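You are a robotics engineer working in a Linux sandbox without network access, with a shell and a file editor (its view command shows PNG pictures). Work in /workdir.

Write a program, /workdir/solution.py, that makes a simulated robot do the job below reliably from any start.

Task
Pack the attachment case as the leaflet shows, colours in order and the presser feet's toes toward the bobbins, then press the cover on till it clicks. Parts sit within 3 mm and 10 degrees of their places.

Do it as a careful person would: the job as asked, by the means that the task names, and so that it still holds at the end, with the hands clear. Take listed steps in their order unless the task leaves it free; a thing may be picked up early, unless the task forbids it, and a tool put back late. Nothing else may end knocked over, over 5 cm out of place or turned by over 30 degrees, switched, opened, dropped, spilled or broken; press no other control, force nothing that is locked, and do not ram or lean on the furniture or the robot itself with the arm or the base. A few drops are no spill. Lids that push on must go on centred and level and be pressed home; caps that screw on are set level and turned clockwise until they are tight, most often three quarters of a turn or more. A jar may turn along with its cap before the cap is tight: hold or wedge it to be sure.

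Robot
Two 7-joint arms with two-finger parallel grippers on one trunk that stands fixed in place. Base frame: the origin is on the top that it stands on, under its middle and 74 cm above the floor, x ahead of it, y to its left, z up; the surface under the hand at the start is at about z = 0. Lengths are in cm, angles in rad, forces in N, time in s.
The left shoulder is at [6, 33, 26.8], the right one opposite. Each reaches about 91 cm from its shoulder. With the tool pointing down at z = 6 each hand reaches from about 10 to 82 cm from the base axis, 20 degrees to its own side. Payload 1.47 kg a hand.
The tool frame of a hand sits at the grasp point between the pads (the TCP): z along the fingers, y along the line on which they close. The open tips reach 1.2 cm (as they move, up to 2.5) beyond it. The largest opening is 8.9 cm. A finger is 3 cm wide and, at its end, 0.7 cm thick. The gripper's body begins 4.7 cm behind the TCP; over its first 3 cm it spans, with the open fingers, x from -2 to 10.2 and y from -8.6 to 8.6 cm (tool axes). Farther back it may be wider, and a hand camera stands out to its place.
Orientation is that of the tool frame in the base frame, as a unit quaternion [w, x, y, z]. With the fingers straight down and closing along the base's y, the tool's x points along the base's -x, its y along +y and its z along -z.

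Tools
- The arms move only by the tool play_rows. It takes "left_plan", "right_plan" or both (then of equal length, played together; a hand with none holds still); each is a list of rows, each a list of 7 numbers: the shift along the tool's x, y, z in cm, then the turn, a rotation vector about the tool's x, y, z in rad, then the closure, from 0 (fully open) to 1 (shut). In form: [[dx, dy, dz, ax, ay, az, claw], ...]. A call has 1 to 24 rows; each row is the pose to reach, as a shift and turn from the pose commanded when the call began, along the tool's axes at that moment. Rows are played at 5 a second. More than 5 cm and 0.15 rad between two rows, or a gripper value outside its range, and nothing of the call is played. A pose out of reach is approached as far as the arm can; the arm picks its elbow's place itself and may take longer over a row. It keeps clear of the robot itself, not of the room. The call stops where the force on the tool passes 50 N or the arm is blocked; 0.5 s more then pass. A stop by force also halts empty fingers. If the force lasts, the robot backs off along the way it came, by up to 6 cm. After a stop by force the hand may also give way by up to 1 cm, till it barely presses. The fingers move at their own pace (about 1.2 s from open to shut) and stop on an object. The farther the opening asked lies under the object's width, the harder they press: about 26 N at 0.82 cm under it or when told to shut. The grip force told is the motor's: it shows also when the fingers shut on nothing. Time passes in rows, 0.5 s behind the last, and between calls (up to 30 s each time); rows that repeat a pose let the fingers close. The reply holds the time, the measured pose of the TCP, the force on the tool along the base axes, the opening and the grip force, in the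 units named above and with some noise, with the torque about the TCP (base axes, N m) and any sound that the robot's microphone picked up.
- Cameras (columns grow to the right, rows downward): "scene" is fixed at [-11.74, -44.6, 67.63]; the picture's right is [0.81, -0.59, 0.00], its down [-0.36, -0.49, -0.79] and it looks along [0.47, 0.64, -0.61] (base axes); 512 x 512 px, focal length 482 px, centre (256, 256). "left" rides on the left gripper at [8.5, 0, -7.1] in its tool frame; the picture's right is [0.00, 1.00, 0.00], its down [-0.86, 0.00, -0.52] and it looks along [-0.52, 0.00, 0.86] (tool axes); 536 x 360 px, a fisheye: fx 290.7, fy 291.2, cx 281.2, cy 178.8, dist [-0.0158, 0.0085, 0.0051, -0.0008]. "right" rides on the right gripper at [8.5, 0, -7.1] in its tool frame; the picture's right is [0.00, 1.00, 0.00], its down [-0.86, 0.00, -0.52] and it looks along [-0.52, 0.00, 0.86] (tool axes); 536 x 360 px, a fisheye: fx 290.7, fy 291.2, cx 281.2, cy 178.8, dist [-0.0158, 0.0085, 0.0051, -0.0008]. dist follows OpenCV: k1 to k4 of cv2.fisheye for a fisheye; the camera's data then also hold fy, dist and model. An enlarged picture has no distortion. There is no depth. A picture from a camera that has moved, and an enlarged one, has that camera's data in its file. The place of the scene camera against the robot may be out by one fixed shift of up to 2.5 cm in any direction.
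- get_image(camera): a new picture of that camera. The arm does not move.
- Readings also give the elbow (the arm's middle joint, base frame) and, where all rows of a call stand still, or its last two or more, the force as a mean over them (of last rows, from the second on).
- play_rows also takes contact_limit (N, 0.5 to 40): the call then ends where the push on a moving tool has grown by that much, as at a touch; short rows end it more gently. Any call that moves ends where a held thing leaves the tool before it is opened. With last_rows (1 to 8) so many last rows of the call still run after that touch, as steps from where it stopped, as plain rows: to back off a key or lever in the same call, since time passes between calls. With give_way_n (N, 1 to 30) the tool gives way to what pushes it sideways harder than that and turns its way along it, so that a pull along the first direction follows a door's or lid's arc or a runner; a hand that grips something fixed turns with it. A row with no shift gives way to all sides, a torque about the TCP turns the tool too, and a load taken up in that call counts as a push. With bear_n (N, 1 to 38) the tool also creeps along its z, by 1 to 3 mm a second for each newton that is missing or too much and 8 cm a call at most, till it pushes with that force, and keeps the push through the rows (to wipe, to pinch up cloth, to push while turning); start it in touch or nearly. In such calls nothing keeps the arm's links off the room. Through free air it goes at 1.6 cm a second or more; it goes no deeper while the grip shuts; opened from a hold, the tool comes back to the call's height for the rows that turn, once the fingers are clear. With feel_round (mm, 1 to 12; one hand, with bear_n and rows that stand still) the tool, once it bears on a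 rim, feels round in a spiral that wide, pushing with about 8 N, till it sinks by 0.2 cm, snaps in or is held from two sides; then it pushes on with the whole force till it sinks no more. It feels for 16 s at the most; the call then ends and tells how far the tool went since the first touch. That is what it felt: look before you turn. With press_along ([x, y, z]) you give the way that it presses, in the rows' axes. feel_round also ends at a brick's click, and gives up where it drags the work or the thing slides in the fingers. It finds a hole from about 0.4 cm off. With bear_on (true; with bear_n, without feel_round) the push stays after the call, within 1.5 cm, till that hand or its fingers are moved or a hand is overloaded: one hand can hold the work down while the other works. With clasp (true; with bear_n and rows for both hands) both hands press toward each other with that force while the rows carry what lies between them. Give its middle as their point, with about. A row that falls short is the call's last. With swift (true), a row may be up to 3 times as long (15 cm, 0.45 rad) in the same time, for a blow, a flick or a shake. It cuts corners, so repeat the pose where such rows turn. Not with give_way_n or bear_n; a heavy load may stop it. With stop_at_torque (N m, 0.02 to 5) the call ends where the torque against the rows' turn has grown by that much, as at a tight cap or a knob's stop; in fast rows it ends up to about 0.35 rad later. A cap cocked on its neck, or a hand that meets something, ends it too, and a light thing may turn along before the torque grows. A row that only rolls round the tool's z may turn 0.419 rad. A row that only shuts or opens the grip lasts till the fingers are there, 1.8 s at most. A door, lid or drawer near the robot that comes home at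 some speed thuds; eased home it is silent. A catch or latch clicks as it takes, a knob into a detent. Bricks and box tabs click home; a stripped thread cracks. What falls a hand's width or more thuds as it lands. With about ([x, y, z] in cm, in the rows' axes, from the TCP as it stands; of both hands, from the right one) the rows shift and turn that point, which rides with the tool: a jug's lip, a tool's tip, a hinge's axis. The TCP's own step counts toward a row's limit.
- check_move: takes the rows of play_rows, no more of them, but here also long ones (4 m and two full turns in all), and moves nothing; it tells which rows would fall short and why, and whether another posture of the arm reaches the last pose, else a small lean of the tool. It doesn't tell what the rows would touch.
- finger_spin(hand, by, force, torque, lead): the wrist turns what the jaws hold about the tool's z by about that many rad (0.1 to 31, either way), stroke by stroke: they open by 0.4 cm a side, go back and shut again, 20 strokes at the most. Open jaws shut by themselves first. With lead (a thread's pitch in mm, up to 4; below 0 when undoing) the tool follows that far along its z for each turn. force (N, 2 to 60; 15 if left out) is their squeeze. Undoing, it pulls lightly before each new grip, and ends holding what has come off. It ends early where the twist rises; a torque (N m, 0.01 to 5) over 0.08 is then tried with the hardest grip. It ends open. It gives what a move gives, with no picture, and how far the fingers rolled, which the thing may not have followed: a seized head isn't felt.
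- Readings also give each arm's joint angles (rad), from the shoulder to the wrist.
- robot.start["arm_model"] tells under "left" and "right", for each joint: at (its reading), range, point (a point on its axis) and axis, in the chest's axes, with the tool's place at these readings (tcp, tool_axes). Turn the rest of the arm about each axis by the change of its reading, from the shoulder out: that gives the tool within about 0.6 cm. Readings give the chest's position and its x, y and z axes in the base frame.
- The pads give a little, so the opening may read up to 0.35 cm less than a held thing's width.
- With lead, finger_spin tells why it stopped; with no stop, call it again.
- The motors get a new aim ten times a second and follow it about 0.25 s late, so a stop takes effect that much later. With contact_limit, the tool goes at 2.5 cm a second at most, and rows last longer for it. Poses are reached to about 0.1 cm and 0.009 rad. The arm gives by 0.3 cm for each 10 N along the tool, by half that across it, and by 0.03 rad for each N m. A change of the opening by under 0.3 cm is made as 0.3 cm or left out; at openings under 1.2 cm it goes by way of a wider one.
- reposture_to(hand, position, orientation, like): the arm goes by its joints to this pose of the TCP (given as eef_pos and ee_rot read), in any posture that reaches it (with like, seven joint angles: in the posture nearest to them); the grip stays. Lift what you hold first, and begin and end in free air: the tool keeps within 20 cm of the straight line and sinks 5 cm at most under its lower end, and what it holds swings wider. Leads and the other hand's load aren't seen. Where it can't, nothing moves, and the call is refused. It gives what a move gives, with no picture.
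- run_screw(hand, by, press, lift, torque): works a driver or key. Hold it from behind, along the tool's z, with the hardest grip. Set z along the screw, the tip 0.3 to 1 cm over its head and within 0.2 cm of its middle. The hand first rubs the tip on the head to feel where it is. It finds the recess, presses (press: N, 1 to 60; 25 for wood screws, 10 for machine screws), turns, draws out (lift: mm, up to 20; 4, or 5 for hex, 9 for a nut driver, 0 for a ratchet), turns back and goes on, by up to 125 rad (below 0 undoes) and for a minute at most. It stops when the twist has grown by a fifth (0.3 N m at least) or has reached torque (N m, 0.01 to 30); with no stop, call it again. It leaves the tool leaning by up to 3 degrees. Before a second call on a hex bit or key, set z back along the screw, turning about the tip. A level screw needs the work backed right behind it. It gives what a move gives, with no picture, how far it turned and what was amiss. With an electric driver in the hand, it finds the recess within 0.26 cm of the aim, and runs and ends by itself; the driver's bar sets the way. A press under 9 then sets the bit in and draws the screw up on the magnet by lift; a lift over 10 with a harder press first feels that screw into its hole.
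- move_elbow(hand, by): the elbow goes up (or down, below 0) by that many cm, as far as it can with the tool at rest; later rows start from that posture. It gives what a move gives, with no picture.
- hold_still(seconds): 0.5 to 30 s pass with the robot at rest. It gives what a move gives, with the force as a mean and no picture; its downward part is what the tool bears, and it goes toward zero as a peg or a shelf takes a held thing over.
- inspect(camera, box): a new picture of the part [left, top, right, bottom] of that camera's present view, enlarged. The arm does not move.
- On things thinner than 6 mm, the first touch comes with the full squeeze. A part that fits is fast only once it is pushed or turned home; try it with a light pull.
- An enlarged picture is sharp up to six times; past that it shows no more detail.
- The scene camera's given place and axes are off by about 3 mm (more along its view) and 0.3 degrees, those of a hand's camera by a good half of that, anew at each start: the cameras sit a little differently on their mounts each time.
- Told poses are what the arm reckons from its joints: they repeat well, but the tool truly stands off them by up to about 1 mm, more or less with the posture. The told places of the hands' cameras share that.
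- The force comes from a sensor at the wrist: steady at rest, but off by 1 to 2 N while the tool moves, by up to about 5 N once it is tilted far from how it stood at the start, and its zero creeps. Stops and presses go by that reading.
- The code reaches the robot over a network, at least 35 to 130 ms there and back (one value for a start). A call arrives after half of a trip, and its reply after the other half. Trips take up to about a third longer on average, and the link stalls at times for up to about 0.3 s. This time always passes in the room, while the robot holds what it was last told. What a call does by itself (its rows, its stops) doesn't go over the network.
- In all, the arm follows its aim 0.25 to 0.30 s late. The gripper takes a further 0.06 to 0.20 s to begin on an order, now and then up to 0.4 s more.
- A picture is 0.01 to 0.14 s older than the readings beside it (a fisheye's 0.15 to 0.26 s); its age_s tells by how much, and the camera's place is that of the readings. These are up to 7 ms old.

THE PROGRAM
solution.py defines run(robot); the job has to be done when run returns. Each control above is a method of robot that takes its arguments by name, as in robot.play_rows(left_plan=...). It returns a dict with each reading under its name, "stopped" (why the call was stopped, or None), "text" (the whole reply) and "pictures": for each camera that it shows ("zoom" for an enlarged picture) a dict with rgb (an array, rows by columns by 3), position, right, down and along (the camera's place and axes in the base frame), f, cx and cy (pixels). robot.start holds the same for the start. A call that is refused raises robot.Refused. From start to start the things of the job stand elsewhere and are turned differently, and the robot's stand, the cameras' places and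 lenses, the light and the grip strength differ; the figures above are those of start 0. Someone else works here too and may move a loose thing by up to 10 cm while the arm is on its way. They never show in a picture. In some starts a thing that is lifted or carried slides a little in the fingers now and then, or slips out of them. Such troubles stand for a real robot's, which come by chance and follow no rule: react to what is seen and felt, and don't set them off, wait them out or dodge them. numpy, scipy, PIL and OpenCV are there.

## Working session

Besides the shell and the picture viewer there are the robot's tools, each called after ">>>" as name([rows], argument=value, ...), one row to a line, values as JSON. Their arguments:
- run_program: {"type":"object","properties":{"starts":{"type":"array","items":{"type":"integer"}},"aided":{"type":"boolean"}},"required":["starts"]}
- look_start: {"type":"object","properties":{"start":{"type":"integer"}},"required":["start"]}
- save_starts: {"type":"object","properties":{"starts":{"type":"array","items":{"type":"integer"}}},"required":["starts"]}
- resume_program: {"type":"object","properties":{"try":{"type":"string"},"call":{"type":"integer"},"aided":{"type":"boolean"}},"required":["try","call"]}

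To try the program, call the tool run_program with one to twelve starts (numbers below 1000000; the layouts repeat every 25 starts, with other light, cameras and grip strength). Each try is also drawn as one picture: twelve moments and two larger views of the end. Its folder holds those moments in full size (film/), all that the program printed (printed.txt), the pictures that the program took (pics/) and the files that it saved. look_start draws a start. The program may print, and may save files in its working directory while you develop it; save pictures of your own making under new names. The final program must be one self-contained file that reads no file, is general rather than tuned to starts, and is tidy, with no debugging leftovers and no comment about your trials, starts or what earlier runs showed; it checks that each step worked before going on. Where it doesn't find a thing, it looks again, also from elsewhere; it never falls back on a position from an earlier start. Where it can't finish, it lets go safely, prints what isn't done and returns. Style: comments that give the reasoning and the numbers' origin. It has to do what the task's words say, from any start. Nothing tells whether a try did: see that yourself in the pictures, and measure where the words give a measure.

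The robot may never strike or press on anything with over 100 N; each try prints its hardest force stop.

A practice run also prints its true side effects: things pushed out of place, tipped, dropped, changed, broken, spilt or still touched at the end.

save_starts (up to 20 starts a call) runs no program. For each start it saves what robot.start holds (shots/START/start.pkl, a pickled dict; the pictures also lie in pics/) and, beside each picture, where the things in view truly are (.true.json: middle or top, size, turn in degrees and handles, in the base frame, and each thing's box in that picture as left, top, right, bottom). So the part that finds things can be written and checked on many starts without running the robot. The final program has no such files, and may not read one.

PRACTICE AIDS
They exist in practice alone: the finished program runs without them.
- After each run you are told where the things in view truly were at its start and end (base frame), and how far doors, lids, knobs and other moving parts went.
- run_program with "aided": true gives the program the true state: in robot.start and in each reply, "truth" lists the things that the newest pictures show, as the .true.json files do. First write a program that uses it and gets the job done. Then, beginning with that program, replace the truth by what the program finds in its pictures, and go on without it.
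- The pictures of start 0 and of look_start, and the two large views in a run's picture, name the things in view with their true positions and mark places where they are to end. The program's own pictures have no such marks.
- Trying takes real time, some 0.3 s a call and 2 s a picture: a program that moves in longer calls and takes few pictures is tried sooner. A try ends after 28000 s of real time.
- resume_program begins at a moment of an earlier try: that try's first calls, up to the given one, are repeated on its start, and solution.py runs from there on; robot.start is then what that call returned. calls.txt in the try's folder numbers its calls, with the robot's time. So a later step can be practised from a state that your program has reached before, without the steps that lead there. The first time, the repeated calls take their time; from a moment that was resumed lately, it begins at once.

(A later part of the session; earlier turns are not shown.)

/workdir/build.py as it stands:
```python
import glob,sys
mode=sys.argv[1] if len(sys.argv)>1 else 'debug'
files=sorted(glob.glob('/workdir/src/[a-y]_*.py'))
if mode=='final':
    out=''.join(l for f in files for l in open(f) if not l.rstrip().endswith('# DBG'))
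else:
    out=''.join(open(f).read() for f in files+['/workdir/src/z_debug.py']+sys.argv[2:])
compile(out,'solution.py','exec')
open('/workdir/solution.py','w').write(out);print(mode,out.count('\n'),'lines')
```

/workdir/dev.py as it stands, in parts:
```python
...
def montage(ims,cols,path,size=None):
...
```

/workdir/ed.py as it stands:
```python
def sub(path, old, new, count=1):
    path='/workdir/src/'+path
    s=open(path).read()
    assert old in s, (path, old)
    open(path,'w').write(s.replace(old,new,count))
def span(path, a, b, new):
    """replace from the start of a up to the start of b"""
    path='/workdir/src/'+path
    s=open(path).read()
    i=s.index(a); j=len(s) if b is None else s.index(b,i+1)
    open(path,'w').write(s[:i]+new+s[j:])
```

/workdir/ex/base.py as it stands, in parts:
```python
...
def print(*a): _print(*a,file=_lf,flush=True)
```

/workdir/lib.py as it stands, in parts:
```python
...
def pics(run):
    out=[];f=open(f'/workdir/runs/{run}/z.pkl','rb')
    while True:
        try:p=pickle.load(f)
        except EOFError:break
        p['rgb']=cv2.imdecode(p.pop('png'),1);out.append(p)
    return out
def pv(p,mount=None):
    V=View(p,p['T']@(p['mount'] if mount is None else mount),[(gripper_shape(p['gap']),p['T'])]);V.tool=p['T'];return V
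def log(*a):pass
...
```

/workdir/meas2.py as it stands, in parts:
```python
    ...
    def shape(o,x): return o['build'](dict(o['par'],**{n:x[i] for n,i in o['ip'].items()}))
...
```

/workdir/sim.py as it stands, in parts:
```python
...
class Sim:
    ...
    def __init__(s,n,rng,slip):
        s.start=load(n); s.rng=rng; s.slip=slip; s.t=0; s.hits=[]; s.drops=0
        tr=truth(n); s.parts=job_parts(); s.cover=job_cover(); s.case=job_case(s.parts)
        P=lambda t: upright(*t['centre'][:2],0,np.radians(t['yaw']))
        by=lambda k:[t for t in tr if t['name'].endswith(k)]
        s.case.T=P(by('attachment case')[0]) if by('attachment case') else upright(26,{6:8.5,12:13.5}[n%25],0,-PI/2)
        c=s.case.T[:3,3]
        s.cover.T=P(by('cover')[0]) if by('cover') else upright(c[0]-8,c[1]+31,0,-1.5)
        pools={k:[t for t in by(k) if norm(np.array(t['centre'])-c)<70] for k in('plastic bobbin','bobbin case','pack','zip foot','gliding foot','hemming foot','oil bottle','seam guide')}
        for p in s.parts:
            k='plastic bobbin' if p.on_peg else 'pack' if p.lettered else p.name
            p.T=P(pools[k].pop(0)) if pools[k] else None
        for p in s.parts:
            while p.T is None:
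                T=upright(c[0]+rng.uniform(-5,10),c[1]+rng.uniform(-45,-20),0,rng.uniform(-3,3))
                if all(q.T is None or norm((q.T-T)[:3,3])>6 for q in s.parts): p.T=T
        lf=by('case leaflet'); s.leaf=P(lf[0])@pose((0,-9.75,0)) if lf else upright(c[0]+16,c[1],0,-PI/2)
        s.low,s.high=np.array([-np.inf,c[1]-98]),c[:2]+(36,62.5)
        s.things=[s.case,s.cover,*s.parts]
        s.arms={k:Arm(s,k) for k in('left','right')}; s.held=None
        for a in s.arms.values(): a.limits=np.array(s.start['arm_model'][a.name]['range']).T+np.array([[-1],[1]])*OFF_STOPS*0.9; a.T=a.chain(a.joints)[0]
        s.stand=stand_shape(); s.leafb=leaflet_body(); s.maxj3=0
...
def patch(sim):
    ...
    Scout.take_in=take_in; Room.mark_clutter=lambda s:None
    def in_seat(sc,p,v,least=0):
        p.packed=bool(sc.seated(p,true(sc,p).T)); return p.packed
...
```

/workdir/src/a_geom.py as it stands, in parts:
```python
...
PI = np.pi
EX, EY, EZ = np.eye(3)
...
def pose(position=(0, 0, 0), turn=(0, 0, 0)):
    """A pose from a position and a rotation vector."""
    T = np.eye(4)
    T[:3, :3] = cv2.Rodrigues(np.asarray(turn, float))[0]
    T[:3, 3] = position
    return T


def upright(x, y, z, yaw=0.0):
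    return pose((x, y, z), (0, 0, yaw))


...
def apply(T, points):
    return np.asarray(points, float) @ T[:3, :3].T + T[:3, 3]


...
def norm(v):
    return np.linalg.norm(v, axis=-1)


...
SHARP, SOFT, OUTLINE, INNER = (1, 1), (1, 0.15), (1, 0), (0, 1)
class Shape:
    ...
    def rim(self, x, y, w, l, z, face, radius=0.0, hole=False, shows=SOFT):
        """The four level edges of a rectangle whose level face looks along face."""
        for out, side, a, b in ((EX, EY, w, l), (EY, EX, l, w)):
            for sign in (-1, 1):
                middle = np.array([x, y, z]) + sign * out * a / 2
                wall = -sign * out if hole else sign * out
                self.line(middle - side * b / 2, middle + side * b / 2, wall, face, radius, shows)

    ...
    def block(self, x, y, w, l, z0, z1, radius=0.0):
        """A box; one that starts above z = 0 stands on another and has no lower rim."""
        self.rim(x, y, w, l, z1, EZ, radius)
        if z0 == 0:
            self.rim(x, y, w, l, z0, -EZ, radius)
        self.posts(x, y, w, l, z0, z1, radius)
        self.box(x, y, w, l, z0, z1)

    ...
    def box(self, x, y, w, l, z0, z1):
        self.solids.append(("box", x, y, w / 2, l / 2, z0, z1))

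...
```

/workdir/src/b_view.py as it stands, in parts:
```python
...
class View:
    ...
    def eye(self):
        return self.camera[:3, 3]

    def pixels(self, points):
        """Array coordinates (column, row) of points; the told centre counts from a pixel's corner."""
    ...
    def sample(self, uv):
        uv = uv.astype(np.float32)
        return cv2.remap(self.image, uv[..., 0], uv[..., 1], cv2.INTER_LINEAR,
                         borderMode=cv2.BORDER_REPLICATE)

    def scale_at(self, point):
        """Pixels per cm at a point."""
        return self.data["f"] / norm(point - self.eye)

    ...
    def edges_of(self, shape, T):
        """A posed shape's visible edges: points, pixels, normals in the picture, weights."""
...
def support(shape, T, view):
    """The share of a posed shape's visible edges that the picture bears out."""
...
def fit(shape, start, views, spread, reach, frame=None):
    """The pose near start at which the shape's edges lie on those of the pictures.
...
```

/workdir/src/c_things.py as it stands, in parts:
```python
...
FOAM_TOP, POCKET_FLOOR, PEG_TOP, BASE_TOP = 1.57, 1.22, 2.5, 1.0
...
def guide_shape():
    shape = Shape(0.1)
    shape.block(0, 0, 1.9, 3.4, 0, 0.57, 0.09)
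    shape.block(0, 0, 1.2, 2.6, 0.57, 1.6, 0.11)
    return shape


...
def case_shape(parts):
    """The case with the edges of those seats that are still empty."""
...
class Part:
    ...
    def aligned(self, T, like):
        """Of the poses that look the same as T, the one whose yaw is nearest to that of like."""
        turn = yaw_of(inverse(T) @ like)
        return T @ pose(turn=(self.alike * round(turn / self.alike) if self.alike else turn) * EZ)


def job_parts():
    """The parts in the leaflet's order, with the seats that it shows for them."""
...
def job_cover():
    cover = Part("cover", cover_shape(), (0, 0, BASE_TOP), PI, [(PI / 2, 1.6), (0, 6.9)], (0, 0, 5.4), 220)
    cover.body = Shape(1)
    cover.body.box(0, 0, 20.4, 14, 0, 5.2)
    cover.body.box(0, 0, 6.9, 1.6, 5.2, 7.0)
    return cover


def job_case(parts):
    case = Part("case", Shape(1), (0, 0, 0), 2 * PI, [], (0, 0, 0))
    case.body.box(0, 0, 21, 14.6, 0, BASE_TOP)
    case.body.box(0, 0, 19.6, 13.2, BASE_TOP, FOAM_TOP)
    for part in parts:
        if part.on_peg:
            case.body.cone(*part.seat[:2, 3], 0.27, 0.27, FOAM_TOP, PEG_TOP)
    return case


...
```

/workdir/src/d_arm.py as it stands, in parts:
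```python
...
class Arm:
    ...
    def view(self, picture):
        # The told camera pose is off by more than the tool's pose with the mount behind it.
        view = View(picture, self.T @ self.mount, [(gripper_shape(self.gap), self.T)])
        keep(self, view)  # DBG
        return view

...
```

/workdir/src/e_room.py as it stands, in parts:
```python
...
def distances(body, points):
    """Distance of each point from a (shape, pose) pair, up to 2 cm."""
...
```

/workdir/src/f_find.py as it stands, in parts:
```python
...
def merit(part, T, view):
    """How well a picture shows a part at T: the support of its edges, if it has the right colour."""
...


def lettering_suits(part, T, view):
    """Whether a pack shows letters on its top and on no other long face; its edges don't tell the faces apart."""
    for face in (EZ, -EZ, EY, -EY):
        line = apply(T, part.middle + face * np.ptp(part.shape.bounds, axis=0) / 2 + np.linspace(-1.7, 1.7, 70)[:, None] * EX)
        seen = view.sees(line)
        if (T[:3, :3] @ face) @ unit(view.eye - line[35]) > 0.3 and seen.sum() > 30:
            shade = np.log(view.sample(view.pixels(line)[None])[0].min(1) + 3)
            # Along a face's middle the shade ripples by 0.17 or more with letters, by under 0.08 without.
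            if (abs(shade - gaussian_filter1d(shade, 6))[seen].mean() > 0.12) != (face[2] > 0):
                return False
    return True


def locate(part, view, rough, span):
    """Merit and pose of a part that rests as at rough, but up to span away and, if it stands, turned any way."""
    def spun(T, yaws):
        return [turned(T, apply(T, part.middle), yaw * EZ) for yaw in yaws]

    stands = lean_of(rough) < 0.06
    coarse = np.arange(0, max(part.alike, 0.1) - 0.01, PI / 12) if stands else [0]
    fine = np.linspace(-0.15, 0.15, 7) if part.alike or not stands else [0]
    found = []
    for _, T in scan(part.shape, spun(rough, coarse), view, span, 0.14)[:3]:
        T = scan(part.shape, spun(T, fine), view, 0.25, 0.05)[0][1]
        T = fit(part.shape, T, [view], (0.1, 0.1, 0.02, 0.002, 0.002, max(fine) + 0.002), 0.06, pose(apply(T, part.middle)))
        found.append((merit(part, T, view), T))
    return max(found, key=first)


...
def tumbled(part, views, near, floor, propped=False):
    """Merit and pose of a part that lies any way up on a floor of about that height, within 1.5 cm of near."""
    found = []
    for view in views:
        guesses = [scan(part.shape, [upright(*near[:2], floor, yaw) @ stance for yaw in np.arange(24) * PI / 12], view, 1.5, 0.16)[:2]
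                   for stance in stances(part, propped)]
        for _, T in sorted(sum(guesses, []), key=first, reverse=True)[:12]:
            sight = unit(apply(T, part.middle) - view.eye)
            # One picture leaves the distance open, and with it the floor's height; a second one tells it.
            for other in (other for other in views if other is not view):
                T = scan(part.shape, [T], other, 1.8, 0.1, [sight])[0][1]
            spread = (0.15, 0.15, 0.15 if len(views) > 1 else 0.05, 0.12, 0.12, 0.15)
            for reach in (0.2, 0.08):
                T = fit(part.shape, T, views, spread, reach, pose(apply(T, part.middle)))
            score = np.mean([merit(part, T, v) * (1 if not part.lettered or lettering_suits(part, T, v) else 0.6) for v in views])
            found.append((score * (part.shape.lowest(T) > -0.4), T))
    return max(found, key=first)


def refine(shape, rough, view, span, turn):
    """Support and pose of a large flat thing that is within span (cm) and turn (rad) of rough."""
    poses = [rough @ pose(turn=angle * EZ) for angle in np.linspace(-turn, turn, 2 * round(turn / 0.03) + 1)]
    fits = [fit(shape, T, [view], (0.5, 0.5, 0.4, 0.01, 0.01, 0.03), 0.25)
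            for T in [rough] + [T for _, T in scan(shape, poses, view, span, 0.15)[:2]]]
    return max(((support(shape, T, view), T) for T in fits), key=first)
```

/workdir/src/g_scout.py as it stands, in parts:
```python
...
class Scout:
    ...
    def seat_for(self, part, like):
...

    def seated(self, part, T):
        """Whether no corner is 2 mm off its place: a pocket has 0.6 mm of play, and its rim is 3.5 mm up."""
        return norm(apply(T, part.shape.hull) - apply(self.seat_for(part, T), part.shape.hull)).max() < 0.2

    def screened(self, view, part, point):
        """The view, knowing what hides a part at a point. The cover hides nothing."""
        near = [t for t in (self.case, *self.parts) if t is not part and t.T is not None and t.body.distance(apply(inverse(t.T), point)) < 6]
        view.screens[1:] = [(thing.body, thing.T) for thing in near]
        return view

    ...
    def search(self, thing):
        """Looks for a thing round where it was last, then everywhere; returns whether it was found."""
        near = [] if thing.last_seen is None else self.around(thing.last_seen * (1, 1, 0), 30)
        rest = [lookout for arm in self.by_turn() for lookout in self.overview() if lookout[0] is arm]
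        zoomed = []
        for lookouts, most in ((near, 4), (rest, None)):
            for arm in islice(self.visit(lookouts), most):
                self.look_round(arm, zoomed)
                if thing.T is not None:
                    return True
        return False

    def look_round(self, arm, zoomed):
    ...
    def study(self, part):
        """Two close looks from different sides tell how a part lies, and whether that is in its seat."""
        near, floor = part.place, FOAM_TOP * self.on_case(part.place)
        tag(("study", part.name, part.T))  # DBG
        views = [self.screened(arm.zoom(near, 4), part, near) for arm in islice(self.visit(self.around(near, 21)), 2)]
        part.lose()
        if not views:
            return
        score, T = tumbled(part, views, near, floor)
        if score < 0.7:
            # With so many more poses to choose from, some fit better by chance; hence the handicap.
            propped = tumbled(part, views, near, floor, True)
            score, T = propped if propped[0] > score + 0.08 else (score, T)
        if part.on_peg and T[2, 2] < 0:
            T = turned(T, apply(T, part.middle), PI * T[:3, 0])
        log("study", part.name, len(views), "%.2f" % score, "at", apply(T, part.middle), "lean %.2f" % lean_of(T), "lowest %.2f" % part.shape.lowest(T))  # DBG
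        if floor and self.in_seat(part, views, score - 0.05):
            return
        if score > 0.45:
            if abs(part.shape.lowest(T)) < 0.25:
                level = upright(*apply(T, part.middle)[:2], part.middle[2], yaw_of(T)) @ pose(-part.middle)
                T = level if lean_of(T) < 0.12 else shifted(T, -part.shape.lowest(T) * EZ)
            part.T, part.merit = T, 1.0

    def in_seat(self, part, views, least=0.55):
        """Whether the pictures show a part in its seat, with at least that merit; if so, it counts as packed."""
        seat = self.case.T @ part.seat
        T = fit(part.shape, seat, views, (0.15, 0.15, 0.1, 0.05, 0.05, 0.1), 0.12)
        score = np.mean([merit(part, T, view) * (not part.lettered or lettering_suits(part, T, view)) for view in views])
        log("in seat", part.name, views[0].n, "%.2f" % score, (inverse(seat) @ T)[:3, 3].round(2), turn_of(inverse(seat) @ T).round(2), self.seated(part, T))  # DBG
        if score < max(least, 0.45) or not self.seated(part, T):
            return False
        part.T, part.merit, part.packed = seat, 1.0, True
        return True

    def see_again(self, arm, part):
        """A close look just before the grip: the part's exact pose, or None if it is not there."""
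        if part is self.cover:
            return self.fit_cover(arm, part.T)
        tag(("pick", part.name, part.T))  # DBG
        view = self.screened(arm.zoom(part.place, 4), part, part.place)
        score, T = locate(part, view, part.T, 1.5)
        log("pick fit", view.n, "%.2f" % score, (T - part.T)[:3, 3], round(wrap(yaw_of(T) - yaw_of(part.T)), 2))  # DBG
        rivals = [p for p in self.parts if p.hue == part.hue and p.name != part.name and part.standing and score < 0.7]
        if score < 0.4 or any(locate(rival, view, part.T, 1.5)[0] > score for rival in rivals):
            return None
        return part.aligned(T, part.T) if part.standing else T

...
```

```bash
cd /workdir && cat > tmp.py <<'EOF'
from ed import *
span('f_find.py','            shade = np.log(view.sample(','                return False\n    return True','''            rgb = view.sample(view.pixels(line)[None])[0]
            white = gaussian_filter1d(rgb.min(1) / (rgb.max(1) + 10), 0.7)
            # Along a face's middle the whiteness ripples by 0.08 or more with letters, by about 0.01 without.
            if (abs(white - gaussian_filter1d(white, 6))[seen].mean() > 0.035) != (face[2] > 0):
''')
sub('f_find.py','''def locate(part, view, rough, span):''','''def joint_merit(part, T, views):
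    """The mean merit in several pictures; each may be 0.5 mm off, as the told poses are."""
    def in_view(view):
        own = fit(part.shape, T, [view], [0.04] * 3 + [1e-3] * 3, 0.06)
        return merit(part, own, view) * (0.6 if part.lettered and not lettering_suits(part, own, view) else 1)

    return np.mean([in_view(view) for view in views])


def locate(part, view, rough, span):''')
span('f_find.py','            score = np.mean([merit(part, T, v) * (1 if not part.lettered','def refine(','''            # It can't be in the table or in another thing; of the case's foam, the pockets take 0.35 cm away.
            corners = apply(T, part.shape.hull)
            if min([corners[:, 2].min()] + [distances(body, corners).min() for body in view.screens[1:]]) > -0.5:
                found.append((np.mean([support(part.shape, T, v) for v in views]), T))
    best = sorted(found, key=first, reverse=True)[:12]
    return max(((joint_merit(part, T, views), T) for _, T in best), key=first, default=(0.0, pose(near)))


''')
sub('c_things.py','case.body.box(0, 0, 19.6, 13.2, BASE_TOP, FOAM_TOP)','case.body.box(0, 0, 19.6, 13.2, 0, FOAM_TOP)')
span('g_scout.py','    def seated(self, part, T):','    def screened(','')
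span('g_scout.py','    def in_seat(self','    def see_again(','''    def in_seat(self, part, views, least=0.55):
        """Whether the pictures show a part in its seat, with at least that merit; if so, it counts as packed."""
        seat = self.case.T @ part.seat
        # Held to its pocket's play it has to fit about as well as when it may also be tipped and ride on the rim.
        tight, loose = (joint_merit(part, fit(part.shape, seat, views, spread, reach), views)
                        for spread, reach in (((0.06, 0.06, 0.02, 0.005, 0.005, 0.03), 0.1), ((0.2, 0.2, 0.2, 0.1, 0.1, 0.15), 0.2)))
        log("in seat", part.name, views[0].n, "%.2f %.2f" % (tight, loose))  # DBG
        if tight < max(least, loose - 0.1, 0.45):
            return False
        part.T, part.merit, part.packed = seat, 1.0, True
        return True

''')
EOF
python tmp.py && sed -i 's/def in_seat(sc,p,v,least=0):/def seated(sc,part,T): return norm(apply(T, part.shape.hull) - apply(sc.seat_for(part, T), part.shape.hull)).max() < 0.2\n    Scout.seated=seated\n    def in_seat(sc,p,v,least=0):/' sim.py && cat > t_seat.py <<'EOF'
# in_seat on stored review/after pictures, with the expected seat shifted to imitate parts that are out of their seats
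from lib import *
import lib
L=[]; lib.log=lambda *a:L.append(a)
class S(Scout):
    def __init__(s):
        s.parts, s.cover = job_parts(), job_cover(); s.case = job_case(s.parts)
for run,ids,C in(('017_start1',(97,98),(36.02,23.49)),):
    P=pics(run)
    for i in ids:
        sc=S(); V=pv(P[i]); V.n=i
        for p in sc.parts: p.packed=True
        _,T=refine(case_shape(sc.parts),upright(*C,0,-PI/2),V,1.2,0.06); sc.case.T=T
        for p in sc.parts: p.T=T@p.seat
        for name,D in (('true',np.eye(4)),('x.2',pose((0.2,0,0))),('y.3',pose((0,0.3,0))),('z.35',pose((0,0,-0.35))),('tilt',pose((0.15,0,-0.17),(0,0.15,0))),('yaw.2',pose(turn=(0,0,0.2)))):
            out=[]
            for p in sc.parts:
                seat=p.seat; p.seat=seat@D
                ok=sc.in_seat(p,[sc.screened(V,p,p.place)]); p.seat=seat; p.T=T@seat
                out.append(('Y' if ok else 'n')+L[-1][3].replace('0.','').replace(' ','/'))
            print(i,name.ljust(6),*out)
EOF
python t_seat.py
```

```text
97 true   Y97/94 Y94/95 Y94/87 Y94/96 Y81/78 Y78/79 Y77/77 Y76/78 Y76/78 Y96/98 Y84/85 Y88/89 Y66/73
97 x.2    Y97/93 Y94/90 Y94/95 Y94/96 n50/68 n53/78 n50/72 Y76/78 Y76/78 Y96/98 Y83/85 Y88/89 n54/72
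97 y.3    Y97/94 Y85/93 Y94/86 Y94/96 Y72/73 Y62/67 Y57/54 Y76/81 Y73/77 n42/98 n35/84 Y88/89 Y64/72
97 z.35   n82/94 n79/91 Y85/94 Y89/96 Y73/75 Y71/71 Y70/72 Y76/78 Y74/78 n83/98 Y83/86 Y87/89 Y61/63
97 tilt   n78/94 n69/92 n66/95 n67/96 n33/36 n43/51 n43/51 n66/77 n64/77 n84/98 Y74/83 n48/89 n42/72
97 yaw.2  Y95/95 Y94/96 Y94/89 Y94/96 n49/52 n45/80 Y59/69 n66/78 Y68/78 n42/98 n39/85 Y87/87 n45/73
98 true   Y89/93 Y95/96 Y88/90 Y89/91 Y74/72 Y81/80 Y87/90 Y76/78 Y77/78 Y91/92 Y91/94 Y90/90 n77/89
98 x.2    Y89/92 Y95/94 Y88/90 Y90/91 Y58/65 Y81/80 Y88/90 Y76/78 Y77/78 Y91/92 Y91/94 Y90/90 Y67/75
98 y.3    Y85/85 Y90/93 Y88/81 Y89/81 n62/72 n72/85 Y81/85 Y76/76 Y77/76 Y91/91 Y91/93 Y90/90 n77/88
98 z.35   Y86/96 n86/97 Y87/92 Y89/95 Y72/73 Y81/81 Y91/91 Y75/79 Y75/79 Y91/93 Y92/94 Y84/90 Y81/84
98 tilt   Y83/92 n84/97 n73/91 n70/92 Y59/59 Y56/63 n54/61 n64/80 n57/76 n58/71 n83/94 n25/38 n37/77
98 yaw.2  Y89/92 Y94/95 Y89/90 Y89/91 n63/77 n60/80 n79/90 Y72/78 Y71/78 n38/92 n44/94 Y90/90 n62/89
```

```bash
cd /workdir && cat > tmp.py <<'EOF'
from lib import *
parts=job_parts(); g=parts[-1]; ims=[]
def crop(V,T,im,r=2.6):
    c=V.pixels(apply(T,g.middle)); h=int(r*V.scale_at(T[:3,3])); M=np.array([[250/h,0,250-c[0]*250/h],[0,250/h,250-c[1]*250/h]])
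    out=cv2.warpAffine(np.clip(im*1.7,0,255).astype(np.uint8),M,(500,500),flags=cv2.INTER_CUBIC)
    P,uv,n,w=V.edges_of(g.shape,T)
    for (u,v),b in zip(uv@M[:,:2].T+M[:,2],w): cv2.circle(out,(int(u*16),int(v*16)),24 if b>.3 else 12,(255,0,0),-1,cv2.LINE_AA,4)
    return out
P=pics('017_start1')
for p in P:
    t=p['tag']
    if isinstance(t,tuple) and t[0] in('pick','after','study') and t[1]=='seam guide':
        V=pv(p)
        if t[0]!='pick': V.screens.append((job_case(parts).body,upright(36.02,23.49,0,-PI/2)))
        T=fit(g.shape,t[2],[V],(0.3,0.3,0.02,0.005,0.005,0.03),0.25); print(p['n'],t[0],support(g.shape,T,V),T[:3,3]); ims.append(crop(V,T,V.image))
V=pv(P[98]); V.screens.append((job_case(parts).body,upright(36.004,23.494,0.033,-PI/2))); T=fit(g.shape,upright(36.004,23.494,0.033,-PI/2)@g.seat,[V],(0.06,0.06,0.02,0.005,0.005,0.03),0.1); ims.append(crop(V,T,V.image)); print(T[:3,3])
montage(ims,5,'v/a.png',(380,380))
EOF
python tmp.py
```

```text
93 pick 0.8251003918741402 [ 54.514 -16.084  -0.013]
96 after 0.8425629424352457 [35.839 20.155  1.178]
99 study 0.8047764776030123 [35.88  20.118  1.231]
100 study 0.6910538703415463 [35.934 20.151  1.221]
[35.921 20.124  1.244]
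```

View /workdir/v/a.png

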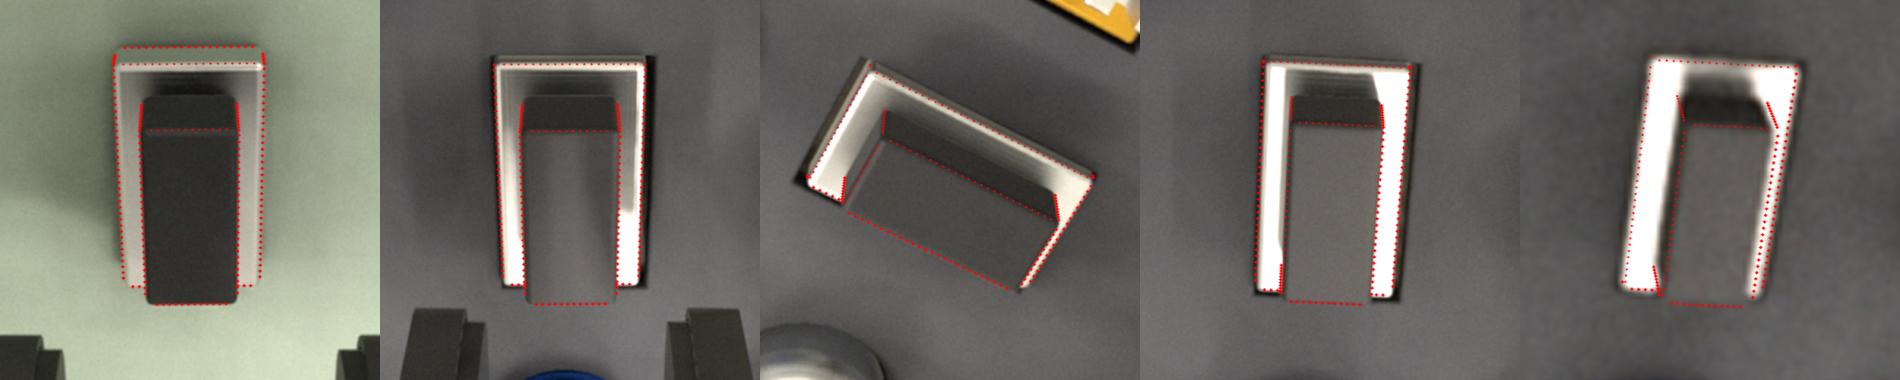

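```bash
cd /workdir && cat > tmp.py <<'EOF'
from ed import *
sub('c_things.py','''    shape.block(0, 0, 1.2, 2.6, 0.57, 1.6, 0.11)
''','''    shape.block(0, 0, 1.2, 2.6, 0.57, 1.6, 0.11)
    shape.rim(0, 0, 1.2, 2.6, 0.57, EZ, shows=INNER)
''')
span('g_scout.py','        # Held to its pocket','        part.T, part.merit, part.packed = seat','''        # It may lie within its pocket's play, or be tipped and ride on the rim; the freer fit has to be clearly better.
        fits = [(0.08, fit(part.shape, seat, views, (0.06, 0.06, 0.02, 0.005, 0.005, 0.03), 0.1)),
                (0, fit(part.shape, seat, views, (0.2, 0.2, 0.2, 0.1, 0.1, 0.15), 0.2))]
        score, T = max(((bonus + joint_merit(part, T, views), T) for bonus, T in fits), key=first)
        off = norm(apply(T, part.shape.hull) - apply(part.aligned(seat, T) if not part.alike else seat, part.shape.hull)).max()
        log("in seat", part.name, views[0].n, "%.2f %.2f" % (score, off))  # DBG
        # The task allows 3 mm; on the rim, a corner is 3.5 mm up.
        if score < max(least, 0.55) or off > 0.27:
            return False
''')
sub('g_scout.py','part.aligned(seat, T) if not part.alike else seat','self.seat_for(part, T)')
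sub('g_scout.py','def in_seat(self, part, views, least=0.55)','def in_seat(self, part, views, least=0.6)')
sub('g_scout.py','self.in_seat(part, views, score - 0.05)','self.in_seat(part, views, score)')
EOF
python tmp.py && python t_seat.py && python build.py debug
```

```text
97 true   Y1.05/05 Y1.02/04 Y1.02/04 Y1.02/04 Y89/05 Y86/03 Y85/06 Y84/06 Y84/05 Y1.04/04 Y92/06 Y96/07 Y68/11
97 x.2    Y1.05/15 Y1.02/20 Y1.02/22 Y1.02/21 n68/28 Y78/25 Y72/23 Y84/23 Y84/19 Y1.04/21 Y91/18 Y96/23 Y66/23
97 y.3    n1.05/28 Y93/25 Y1.02/26 n1.02/27 Y80/05 Y70/04 Y65/04 Y84/23 Y81/14 n98/31 n84/30 Y96/24 Y67/21
97 z.35   n94/47 n91/50 n94/32 Y97/14 Y81/12 Y79/15 Y78/13 Y84/17 Y82/15 n98/41 n91/28 n95/27 Y69/15
97 tilt   n94/52 n92/58 n95/47 n96/40 n41/04 n51/07 n51/07 n77/37 n77/37 n98/66 n83/42 n89/77 n61/35
97 yaw.2  Y1.03/05 Y1.02/04 Y1.02/04 Y1.02/04 n57/03 n80/35 n69/30 n78/28 n78/32 n98/55 n85/55 Y95/07 n64/39
98 true   Y97/08 Y1.03/09 Y96/11 Y97/10 Y82/13 Y89/13 Y95/11 Y84/14 Y85/12 Y99/15 Y99/21 Y98/19 Y81/15
98 x.2    Y97/16 Y1.03/21 Y96/22 Y98/22 Y66/14 Y89/19 Y96/24 Y84/23 Y85/22 Y99/24 n99/28 n98/27 Y78/22
98 y.3    Y93/20 Y98/17 Y96/16 Y97/17 n72/28 n85/29 Y89/13 Y84/14 Y85/16 Y99/17 Y99/16 Y98/11 Y81/27
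98 z.35   n96/28 n97/29 Y95/11 Y97/13 Y80/12 Y89/05 Y99/12 Y83/12 Y83/12 Y99/14 Y1.00/11 Y92/15 Y89/03
98 tilt   n92/38 n97/41 n91/37 n92/35 Y67/10 Y64/15 Y62/10 n80/37 n76/31 Y71/27 n94/39 n38/59 Y79/24
98 yaw.2  Y97/08 Y1.02/09 Y97/11 Y97/10 n77/31 n80/34 Y90/27 Y80/15 Y79/14 n92/64 n94/66 Y98/19 n79/54
debug 2250 lines
```

>>> run_program(starts=[0,4,14,21])

```text
start 0: the program ran to its end; ended at 615 s after 427 calls; force stops 0; side effects: none; picture: runs/020_start0/film.png
truly, at the start (base frame, cm): plastic bobbin middle [36.2, -18.1, 0.5], turned 48.0 degrees; plastic bobbin middle [29.9, 2.7, 0.5], turned 133.0 degrees; plastic bobbin middle [46.7, 11.9, 0.5], turned -155.0 degrees; plastic bobbin middle [24.0, 1.7, 0.5], turned 100.0 degrees; bobbin case middle [44.3, 5.8, 0.7], turned 122.0 degrees; bobbin case middle [47.4, -13.8, 0.7], turned -128.0 degrees; zip foot middle [17.0, 4.8, 1.2], turned -97.0 degrees; gliding foot middle [46.0, -2.3, 1.2], turned 130.0 degrees; hemming foot middle [24.0, -2.8, 1.2], turned 7.0 degrees; needle pack middle [51.3, 2.5, 0.8], turned -14.0 degrees; needle pack middle [38.4, 3.2, 0.8], turned 155.0 degrees; oil bottle middle [40.4, -5.6, 2.1], turned -32.0 degrees; seam guide middle [58.2, -9.1, 0.8], turned -10.0 degrees; clear cover middle [37.6, 55.6, 3.5], turned -94.0 degrees; attachment case middle [36.0, 23.5, 1.3], turned -90.0 degrees; case leaflet middle [62.3, 29.6, 13.3], turned -90.0 degrees
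truly, at the end (base frame, cm): plastic bobbin middle [31.5, 31.0, 2.1], turned 133.0 degrees; plastic bobbin middle [31.5, 27.4, 2.1], turned 133.0 degrees; plastic bobbin middle [31.5, 23.8, 2.1], turned -98.0 degrees; plastic bobbin middle [31.5, 20.2, 2.1], turned 101.0 degrees; bobbin case middle [31.7, 16.1, 1.9], turned 90.0 degrees; bobbin case middle [35.6, 16.1, 1.9], turned -90.0 degrees; zip foot middle [35.8, 31.2, 2.4], turned -90.0 degrees; gliding foot middle [35.8, 27.6, 2.4], turned -90.0 degrees; hemming foot middle [35.8, 24.0, 2.4], turned -90.0 degrees; needle pack middle [40.4, 30.0, 2.0], turned 90.0 degrees; needle pack middle [40.4, 23.7, 2.0], turned -90.0 degrees; oil bottle middle [40.0, 16.5, 3.3], turned -33.0 degrees; seam guide middle [35.8, 20.1, 2.0], turned 90.0 degrees; clear cover middle [36.0, 23.5, 4.5], turned -90.0 degrees; winder leaflet middle [42.9, -60.0, 13.3], turned -90.0 degrees; scrap tray middle [19.0, -79.5, 1.3], turned -90.0 degrees
red bobbin: it slipped out of the fingers
green bobbin: it slipped out of the fingers
gliding foot: it is not where it was
gliding foot: it slipped out of the fingers
All parts are packed, and the cover has clicked home.

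start 4: the program ran to its end; ended at 498 s after 353 calls; force stops 0; side effects: none; picture: runs/020_start4/film.png
truly, at the start (base frame, cm): plastic bobbin middle [33.9, -25.1, 0.5], turned 24.0 degrees; plastic bobbin middle [12.7, 4.4, 0.5], turned -13.0 degrees; plastic bobbin middle [25.8, -3.2, 0.5], turned 74.0 degrees; plastic bobbin middle [21.1, -9.1, 0.5], turned 165.0 degrees; bobbin case middle [38.6, -0.5, 0.7], turned 42.0 degrees; bobbin case middle [13.8, 9.4, 0.7], turned -132.0 degrees; zip foot middle [44.4, 2.8, 1.2], turned -2.0 degrees; gliding foot middle [43.7, 24.9, 1.2], turned -29.0 degrees; hemming foot middle [41.0, -9.5, 1.2], turned -149.0 degrees; needle pack middle [48.7, -12.9, 0.8], turned -1.0 degrees; needle pack middle [40.1, -23.6, 0.8], turned -35.0 degrees; oil bottle middle [26.6, -10.7, 2.1], turned 95.0 degrees; seam guide middle [56.2, -4.4, 0.8], turned -111.0 degrees; clear cover middle [30.4, 47.4, 3.5], turned 42.0 degrees; case leaflet middle [56.9, 22.5, 13.3], turned -90.0 degrees; attachment case middle [31.0, 18.5, 1.3], turned -90.0 degrees
truly, at the end (base frame, cm): plastic bobbin middle [26.5, 26.0, 2.1], turned 114.0 degrees; plastic bobbin middle [26.5, 22.4, 2.1], turned 77.0 degrees; plastic bobbin middle [26.5, 18.8, 2.1], turned 66.0 degrees; plastic bobbin middle [26.5, 15.2, 2.1], turned -106.0 degrees; bobbin case middle [26.8, 11.1, 1.9], turned 91.0 degrees; bobbin case middle [30.6, 11.1, 1.9], turned -90.0 degrees; zip foot middle [30.8, 26.3, 2.4], turned -90.0 degrees; gliding foot middle [30.8, 22.7, 2.4], turned -90.0 degrees; hemming foot middle [30.9, 19.0, 2.4], turned -90.0 degrees; needle pack middle [35.3, 25.0, 2.0], turned 90.0 degrees; needle pack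 middle [35.4, 18.8, 2.0], turned -90.0 degrees; oil bottle middle [35.1, 11.5, 3.3], turned 95.0 degrees; seam guide middle [30.8, 15.1, 2.0], turned -90.0 degrees; clear cover middle [31.0, 18.5, 4.5], turned -90.0 degrees; winder leaflet middle [37.9, -65.0, 13.3], turned -90.0 degrees; scrap tray middle [14.0, -84.5, 1.3], turned -90.0 degrees
All parts are packed, and the cover has clicked home.

start 14: the program ran to its end; ended at 1999 s after 1347 calls; force stops 5, the hardest at 67 N; side effects: tension leaflet was pushed out of place; picture: runs/020_start14/film.png
truly, at the start (base frame, cm): plastic bobbin middle [26.2, -3.0, 0.5], turned -59.0 degrees; plastic bobbin middle [37.0, -18.6, 0.5], turned 60.0 degrees; plastic bobbin middle [20.5, -4.9, 0.5], turned 140.0 degrees; plastic bobbin middle [30.5, -12.4, 0.5], turned 10.0 degrees; bobbin case middle [41.3, -9.5, 0.7], turned -73.0 degrees; bobbin case middle [56.5, -7.5, 0.7], turned 53.0 degrees; zip foot middle [5.3, 23.2, 1.2], turned 69.0 degrees; gliding foot middle [42.6, -0.6, 1.2], turned -142.0 degrees; hemming foot middle [49.0, -12.5, 1.2], turned 20.0 degrees; needle pack middle [52.6, 0.6, 0.8], turned 78.0 degrees; needle pack middle [35.6, -0.6, 0.8], turned -40.0 degrees; oil bottle middle [22.5, 1.8, 2.1], turned 34.0 degrees; seam guide middle [24.2, -13.6, 0.8], turned -3.0 degrees; clear cover middle [20.5, 50.8, 3.5], turned -50.0 degrees; case leaflet middle [51.5, 32.5, 13.3], turned -86.0 degrees; attachment case middle [26.0, 23.5, 1.3], turned -90.0 degrees
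truly, at the end (base frame, cm): plastic bobbin middle [21.5, 31.0, 2.1], turned -59.0 degrees; plastic bobbin middle [21.5, 27.4, 2.1], turned 151.0 degrees; plastic bobbin middle [21.5, 23.8, 2.1], turned 141.0 degrees; plastic bobbin middle [21.5, 20.2, 2.1], turned 10.0 degrees; bobbin case middle [25.7, 16.2, 1.9], turned -90.0 degrees; bobbin case middle [60.7, -0.1, 0.7], turned 54.0 degrees; zip foot middle [25.8, 31.3, 2.4], turned -90.0 degrees; gliding foot middle [25.8, 27.6, 2.4], turned -90.0 degrees; hemming foot middle [25.8, 24.0, 2.4], turned -90.0 degrees; needle pack middle [30.4, 29.9, 2.0], turned 90.0 degrees; needle pack middle [30.4, 23.7, 2.0], turned -90.0 degrees; oil bottle middle [30.1, 16.5, 3.3], turned 34.0 degrees; seam guide middle [25.8, 20.1, 2.0], turned 90.0 degrees; clear cover middle [20.5, 50.8, 3.5], turned -50.0 degrees; winder leaflet middle [45.6, -64.4, 13.3], turned -102.0 degrees; scrap tray middle [9.0, -79.5, 1.3], turned -90.0 degrees
bobbin case: it is not where it was
bobbin case: no arm can take it where it lies
bobbin case: no arm can take it where it lies
bobbin case: the move was stopped: stopped in row 8 (right hand): the force on the tool passed its limit at 67 N (the readings are from after the stop); the commanded pose is now the measured one
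bobbin case: the move was stopped: stopped in row 13 (right hand): the force on the tool passed its limit at 50 N (the readings are from after the stop); the commanded pose is now the measured one
bobbin case: the move was stopped: stopped in row 5 (right hand): the force on the tool passed its limit at 50 N (the readings are from after the stop); the commanded pose is now the measured one
bobbin case: it is not where it was
bobbin case: no arm can take it where it lies
bobbin case: the move was stopped: stopped in row 20 (right hand): the force on the tool passed its limit at 54 N (the readings are from after the stop); the commanded pose is now the measured one
bobbin case: the move was stopped: stopped in row 3 (right hand): the force on the tool passed its limit at 50 N (the readings are from after the stop); the commanded pose is now the measured one
Not done: bobbin case, cover

start 21: the program ran to its end; ended at 978 s after 616 calls; force stops 7, the hardest at 53 N; side effects: none; picture: runs/020_start21/film.png
truly, at the start (base frame, cm): plastic bobbin middle [21.9, -19.1, 0.5], turned 105.0 degrees; plastic bobbin middle [44.2, -30.4, 0.5], turned 74.0 degrees; plastic bobbin middle [64.3, -44.0, 0.5], turned 113.0 degrees; plastic bobbin middle [15.5, -28.7, 0.5], turned -155.0 degrees; bobbin case middle [38.6, -64.5, 0.7], turned -13.0 degrees; bobbin case middle [20.8, -49.8, 0.7], turned 99.0 degrees; zip foot middle [47.9, -25.8, 1.2], turned -123.0 degrees; gliding foot middle [24.5, -9.3, 1.2], turned 138.0 degrees; hemming foot middle [28.6, -35.0, 1.2], turned 123.0 degrees; needle pack middle [40.4, -57.6, 0.8], turned 64.0 degrees; needle pack middle [32.9, -41.3, 0.8], turned -10.0 degrees; oil bottle middle [50.5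, -31.7, 2.1], turned -31.0 degrees; seam guide middle [38.3, -33.5, 0.8], turned 127.0 degrees; clear cover middle [19.9, 7.2, 3.5], turned 11.0 degrees; case leaflet middle [57.3, -0.3, 13.3], turned -84.0 degrees; attachment case middle [36.0, -16.5, 1.3], turned -90.0 degrees
truly, at the end (base frame, cm): plastic bobbin middle [31.6, -9.0, 2.1], turned 113.0 degrees; plastic bobbin middle [31.6, -12.6, 2.1], turned 75.0 degrees; plastic bobbin middle [31.6, -16.2, 2.1], turned 113.0 degrees; plastic bobbin middle [31.6, -19.8, 2.1], turned -157.0 degrees; bobbin case middle [31.8, -23.9, 1.9], turned 90.0 degrees; bobbin case middle [35.8, -23.8, 1.9], turned -90.0 degrees; zip foot middle [35.9, -8.8, 2.4], turned -90.0 degrees; gliding foot middle [35.9, -12.4, 2.4], turned -90.0 degrees; hemming foot middle [35.9, -16.0, 2.4], turned -90.0 degrees; needle pack middle [40.5, -10.8, 2.2], turned 91.0 degrees; needle pack middle [40.5, -16.2, 2.0], turned 90.0 degrees; oil bottle middle [40.2, -23.5, 3.3], turned -31.0 degrees; seam guide middle [35.9, -19.9, 2.0], turned 90.0 degrees; clear cover middle [35.9, -48.1, 3.5], turned -150.0 degrees; case leaflet middle [57.3, -0.3, 13.3], turned -84.0 degrees; felt washer middle [5.5, -83.2, 1.9], turned -90.0 degrees
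cover: it does not go into its seat
cover: the arm fell short of its goal
cover: it does not go into its seat
cover: it does not go into its seat
cover: the arm fell short of its goal
cover: it does not go into its seat
Not done: cover
```

```bash
cd /workdir; f=runs/020_start14/log.txt; grep -E "survey|leaflet|clutter|mount" $f | cut -c1-170 | head -8; n=$(grep -n "is not where" $f | head -1 | cut -d: -f1); tail -n +$((n-6)) $f | grep -v -E "^ *[0-9.]* (elbow|case fit|carry)" | cut -c1-175 | awk '{k=$2 $3; if (k==last && ($2=="rollout"||$2=="no"||$2=="option"||$2=="speck")) {c++} else {if(c) print "   ...+" c; c=0; print}; last=k}' | head -70
```

```text
  42.4 leaflet 0.81889915 [42.115 31.877] -86.0365286888006
  42.4 survey 4 [-inf -79.] [61.5 86. ] 
  42.4 clutter 8 (array([ 20. , -77.5,   0. ]), array([ 44. , -38.5,  27. ]))
  74.7 mount 5 [-0.008  0.044  0.066  0.002 -0.    -0.    26.009 23.507 -0.006 -1.573] [0.699 0.993 0.915 0.469 0.492 0.28 ]
 242.9 mount 5 [-0.026  0.177  0.292 -0.001  0.001  0.001 26.002 23.52  -0.038 -1.568] [1.319 1.176 1.045 0.911 0.475 0.374]
 415.2 clutter 8 (array([ 20. , -77.5,   0. ]), array([ 44. , -38.5,  27. ]))
 426.8 clutter 8 (array([ 20. , -77.5,   0. ]), array([ 44. , -38.5,  27. ]))
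 448.3 clutter 8 (array([ 20. , -77.5,   0. ]), array([ 44. , -38.5,  27. ]))
 377.1 probe hemming foot short -0.02 side [-0.038  0.027] [-0.5 -0.3  0.7]
 379.9 in seat hemming foot 69 0.94 0.03
 379.9 == bobbin case [56.56 -7.53  0.79]
 384.2 option right bobbin case cost 3.9 w 2.30 1.4 lean 0.90 put 0.90 twists -1.14 -1.02 goal [ 45.5 -19.   -0.1] 20
 390.8 pick fit 70 0.06 [0.368 1.604 0.   ] 2.34
 390.8 MISHAP bobbin case it is not where it was
 390.8 == bobbin case False
 406.8 parked right -1.0 40 36.0
 415.2 speck [60.5 -0.5  0.8] zip foot 0.24 gliding foot 0.24 bobbin case 0.80 seam guide 0.21 bobbin case 0.80
 415.2 clutter 8 (array([ 20. , -77.5,   0. ]), array([ 44. , -38.5,  27. ]))
 415.2 rollout failed ('room', array([ 7.9, 25.3, 36. , 17.3, 29.5]), array([7.9, 8.5, 8.5, 8.5, 8.5]))
 426.8 speck [60.5  0.   0.8] zip foot 0.27 gliding foot 0.27 bobbin case 0.81 seam guide 0.25 bobbin case 0.82
 426.8 clutter 8 (array([ 20. , -77.5,   0. ]), array([ 44. , -38.5,  27. ]))
 443.7 parked left 1.0 40 36.0
 448.3 speck [  3.  -27.5   0.8] zip foot 0.32 gliding foot 0.32 bobbin case 0.25 seam guide 0.36 bobbin case 0.52
 448.3 clutter 8 (array([ 20. , -77.5,   0. ]), array([ 44. , -38.5,  27. ]))
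 458.1 speck [  3.5 -27.5   0.8] zip foot 0.30 gliding foot 0.28 bobbin case 0.22 seam guide 0.28 bobbin case 0.44
   ...+1
 458.1 clutter 8 (array([ 20. , -77.5,   0. ]), array([ 44. , -38.5,  27. ]))
 470.6 parked right -1.0 40 36.0
 471.7 parked left 1.0 40 36.0
 477.4 speck [  2.  -28.5   0.8] zip foot 0.25 gliding foot 0.28 bobbin case 0.21 seam guide 0.33 bobbin case 0.45
 477.4 speck [61.   0.   0.8] zip foot 0.23 gliding foot 0.26 bobbin case 0.69 seam guide 0.21 bobbin case 0.69
 477.4 clutter 12 (array([ 20. , -77.5,   0. ]), array([ 44. , -38.5,  27. ]))
 488.1 parked right -1.0 40 36.0
 489.2 parked left 1.0 40 36.0
 496.1 speck [44.  11.   0.8] zip foot 0.30 gliding foot 0.30 bobbin case 0.29 seam guide 0.38 bobbin case 0.35
 496.1 clutter 12 (array([ 20. , -77.5,   0. ]), array([ 44. , -38.5,  27. ]))
 501.5 speck [ -5.  -32.5   0.8] zip foot 0.33 gliding foot 0.29 bobbin case 0.25 seam guide 0.25 bobbin case 0.32
 501.5 clutter 12 (array([ 20. , -77.5,   0. ]), array([ 44. , -38.5,  27. ]))
 511.0 speck [  1.5 -29.5   0.8] zip foot 0.33 gliding foot 0.40 bobbin case 0.27 seam guide 0.34 bobbin case 0.38
   ...+1
 511.0 clutter 12 (array([ 20. , -77.5,   0. ]), array([ 44. , -38.5,  27. ]))
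 521.2 parked right -1.0 40 36.0
 522.3 parked left 1.0 40 36.0
 533.9 speck [ 2.  49.   0.8] zip foot 0.28 gliding foot 0.24 bobbin case 0.25 seam guide 0.24 bobbin case 0.36
 533.9 speck [-4.5 34.   0.8] zip foot 0.33 gliding foot 0.33 bobbin case 0.31 seam guide 0.27 bobbin case 0.37
 533.9 clutter 12 (array([ 20. , -77.5,   0. ]), array([ 44. , -38.5,  27. ]))
 548.2 parked right -1.0 40 36.0
 549.4 parked left 1.0 40 36.0
 560.9 clutter 12 (array([ 20. , -77.5,   0. ]), array([ 44. , -38.5,  27. ]))
 571.3 speck [ 10.  -36.    0.8] zip foot 0.25 gliding foot 0.25 bobbin case 0.23 seam guide 0.30 bobbin case 0.41
   ...+1
 571.3 clutter 12 (array([ 20. , -77.5,   0. ]), array([ 44. , -38.5,  27. ]))
 579.4 clutter 12 (array([ 20. , -78.5,   0. ]), array([ 44. , -38.5,  27. ]))
 583.5 clutter 12 (array([ 20. , -78.5,   0. ]), array([ 44. , -38.5,  27. ]))
 590.4 speck [  6.  -38.5   0.8] zip foot 0.33 gliding foot 0.27 bobbin case 0.23 seam guide 0.27 bobbin case 0.42
 590.4 speck [-13.  -34.5   0.8] zip foot 0.25 gliding foot 0.22 bobbin case 0.20 seam guide 0.20 bobbin case 0.29
 590.4 clutter 12 (array([ 20. , -78.5,   0. ]), array([ 44. , -38.5,  27. ]))
 590.4 rollout failed ('ik', 28, 41, array([ 1.67, -0.76,  0.17,  2.41,  0.23,  1.97, -2.91]))
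   ...+10
 617.2 no route right [-16.9 -32.2  11.9] [-16.7 -36.5  11.8] [-2.728 -0.344 -0.649  2.658  0.042  1.199 -2.648]
 629.8 parked right -1.0 40 36.0
 629.8 no route left [27.7 66.7 36. ] [-13.7 -35.2  12.2] [-0.227 -0.335 -0.635  1.927 -0.195  1.491  0.182]
 629.8 rollout failed ('ik', 35, 51, array([-2.91, -0.93, -0.43,  2.68, -0.34,  1.31, -0.16]))
   ...+5
 629.8 no route left [27.7 66.7 36. ] [-15.7 -34.6  12.2] [-0.227 -0.335 -0.635  1.927 -0.195  1.491  0.182]
 629.8 rollout failed ('ik', 37, 51, array([-2.92, -0.81, -0.51,  2.62, -0.38,  1.29,  0.37]))
   ...+1
 629.8 no route left [27.7 66.7 36. ] [-15.  -33.1  12.2] [-0.227 -0.335 -0.635  1.927 -0.195  1.491  0.182]
 629.8 rollout failed ('ik', 37, 52, array([-2.93, -0.89, -0.49,  2.66, -0.41,  1.28,  0.39]))
   ...+7
 629.8 no route left [27.7 66.7 36. ] [-14.8 -35.4  12.2] [-0.227 -0.335 -0.635  1.927 -0.195  1.491  0.182]
 629.8 rollout failed ('ik', 36, 55, array([-2.93, -1.11, -0.18,  2.82, -0.33,  1.27,  0.8 ]))
   ...+1
 629.8 no route left [27.7 66.7 36. ] [-16.5 -31.8  11.8] [-0.227 -0.335 -0.635  1.927 -0.195  1.491  0.182]
   ...+1
 629.8 study bobbin case 1 0.49 at [-15.162 -34.339   1.146] lean 1.67 lowest -0.02
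 629.8 == bobbin case [-15.16 -34.34   1.17]
 629.8 rollout failed ('ik', 48, 54, array([-2.95,  0.02, -1.1 ,  2.28,  0.03,  0.86,  0.5 ]))
```

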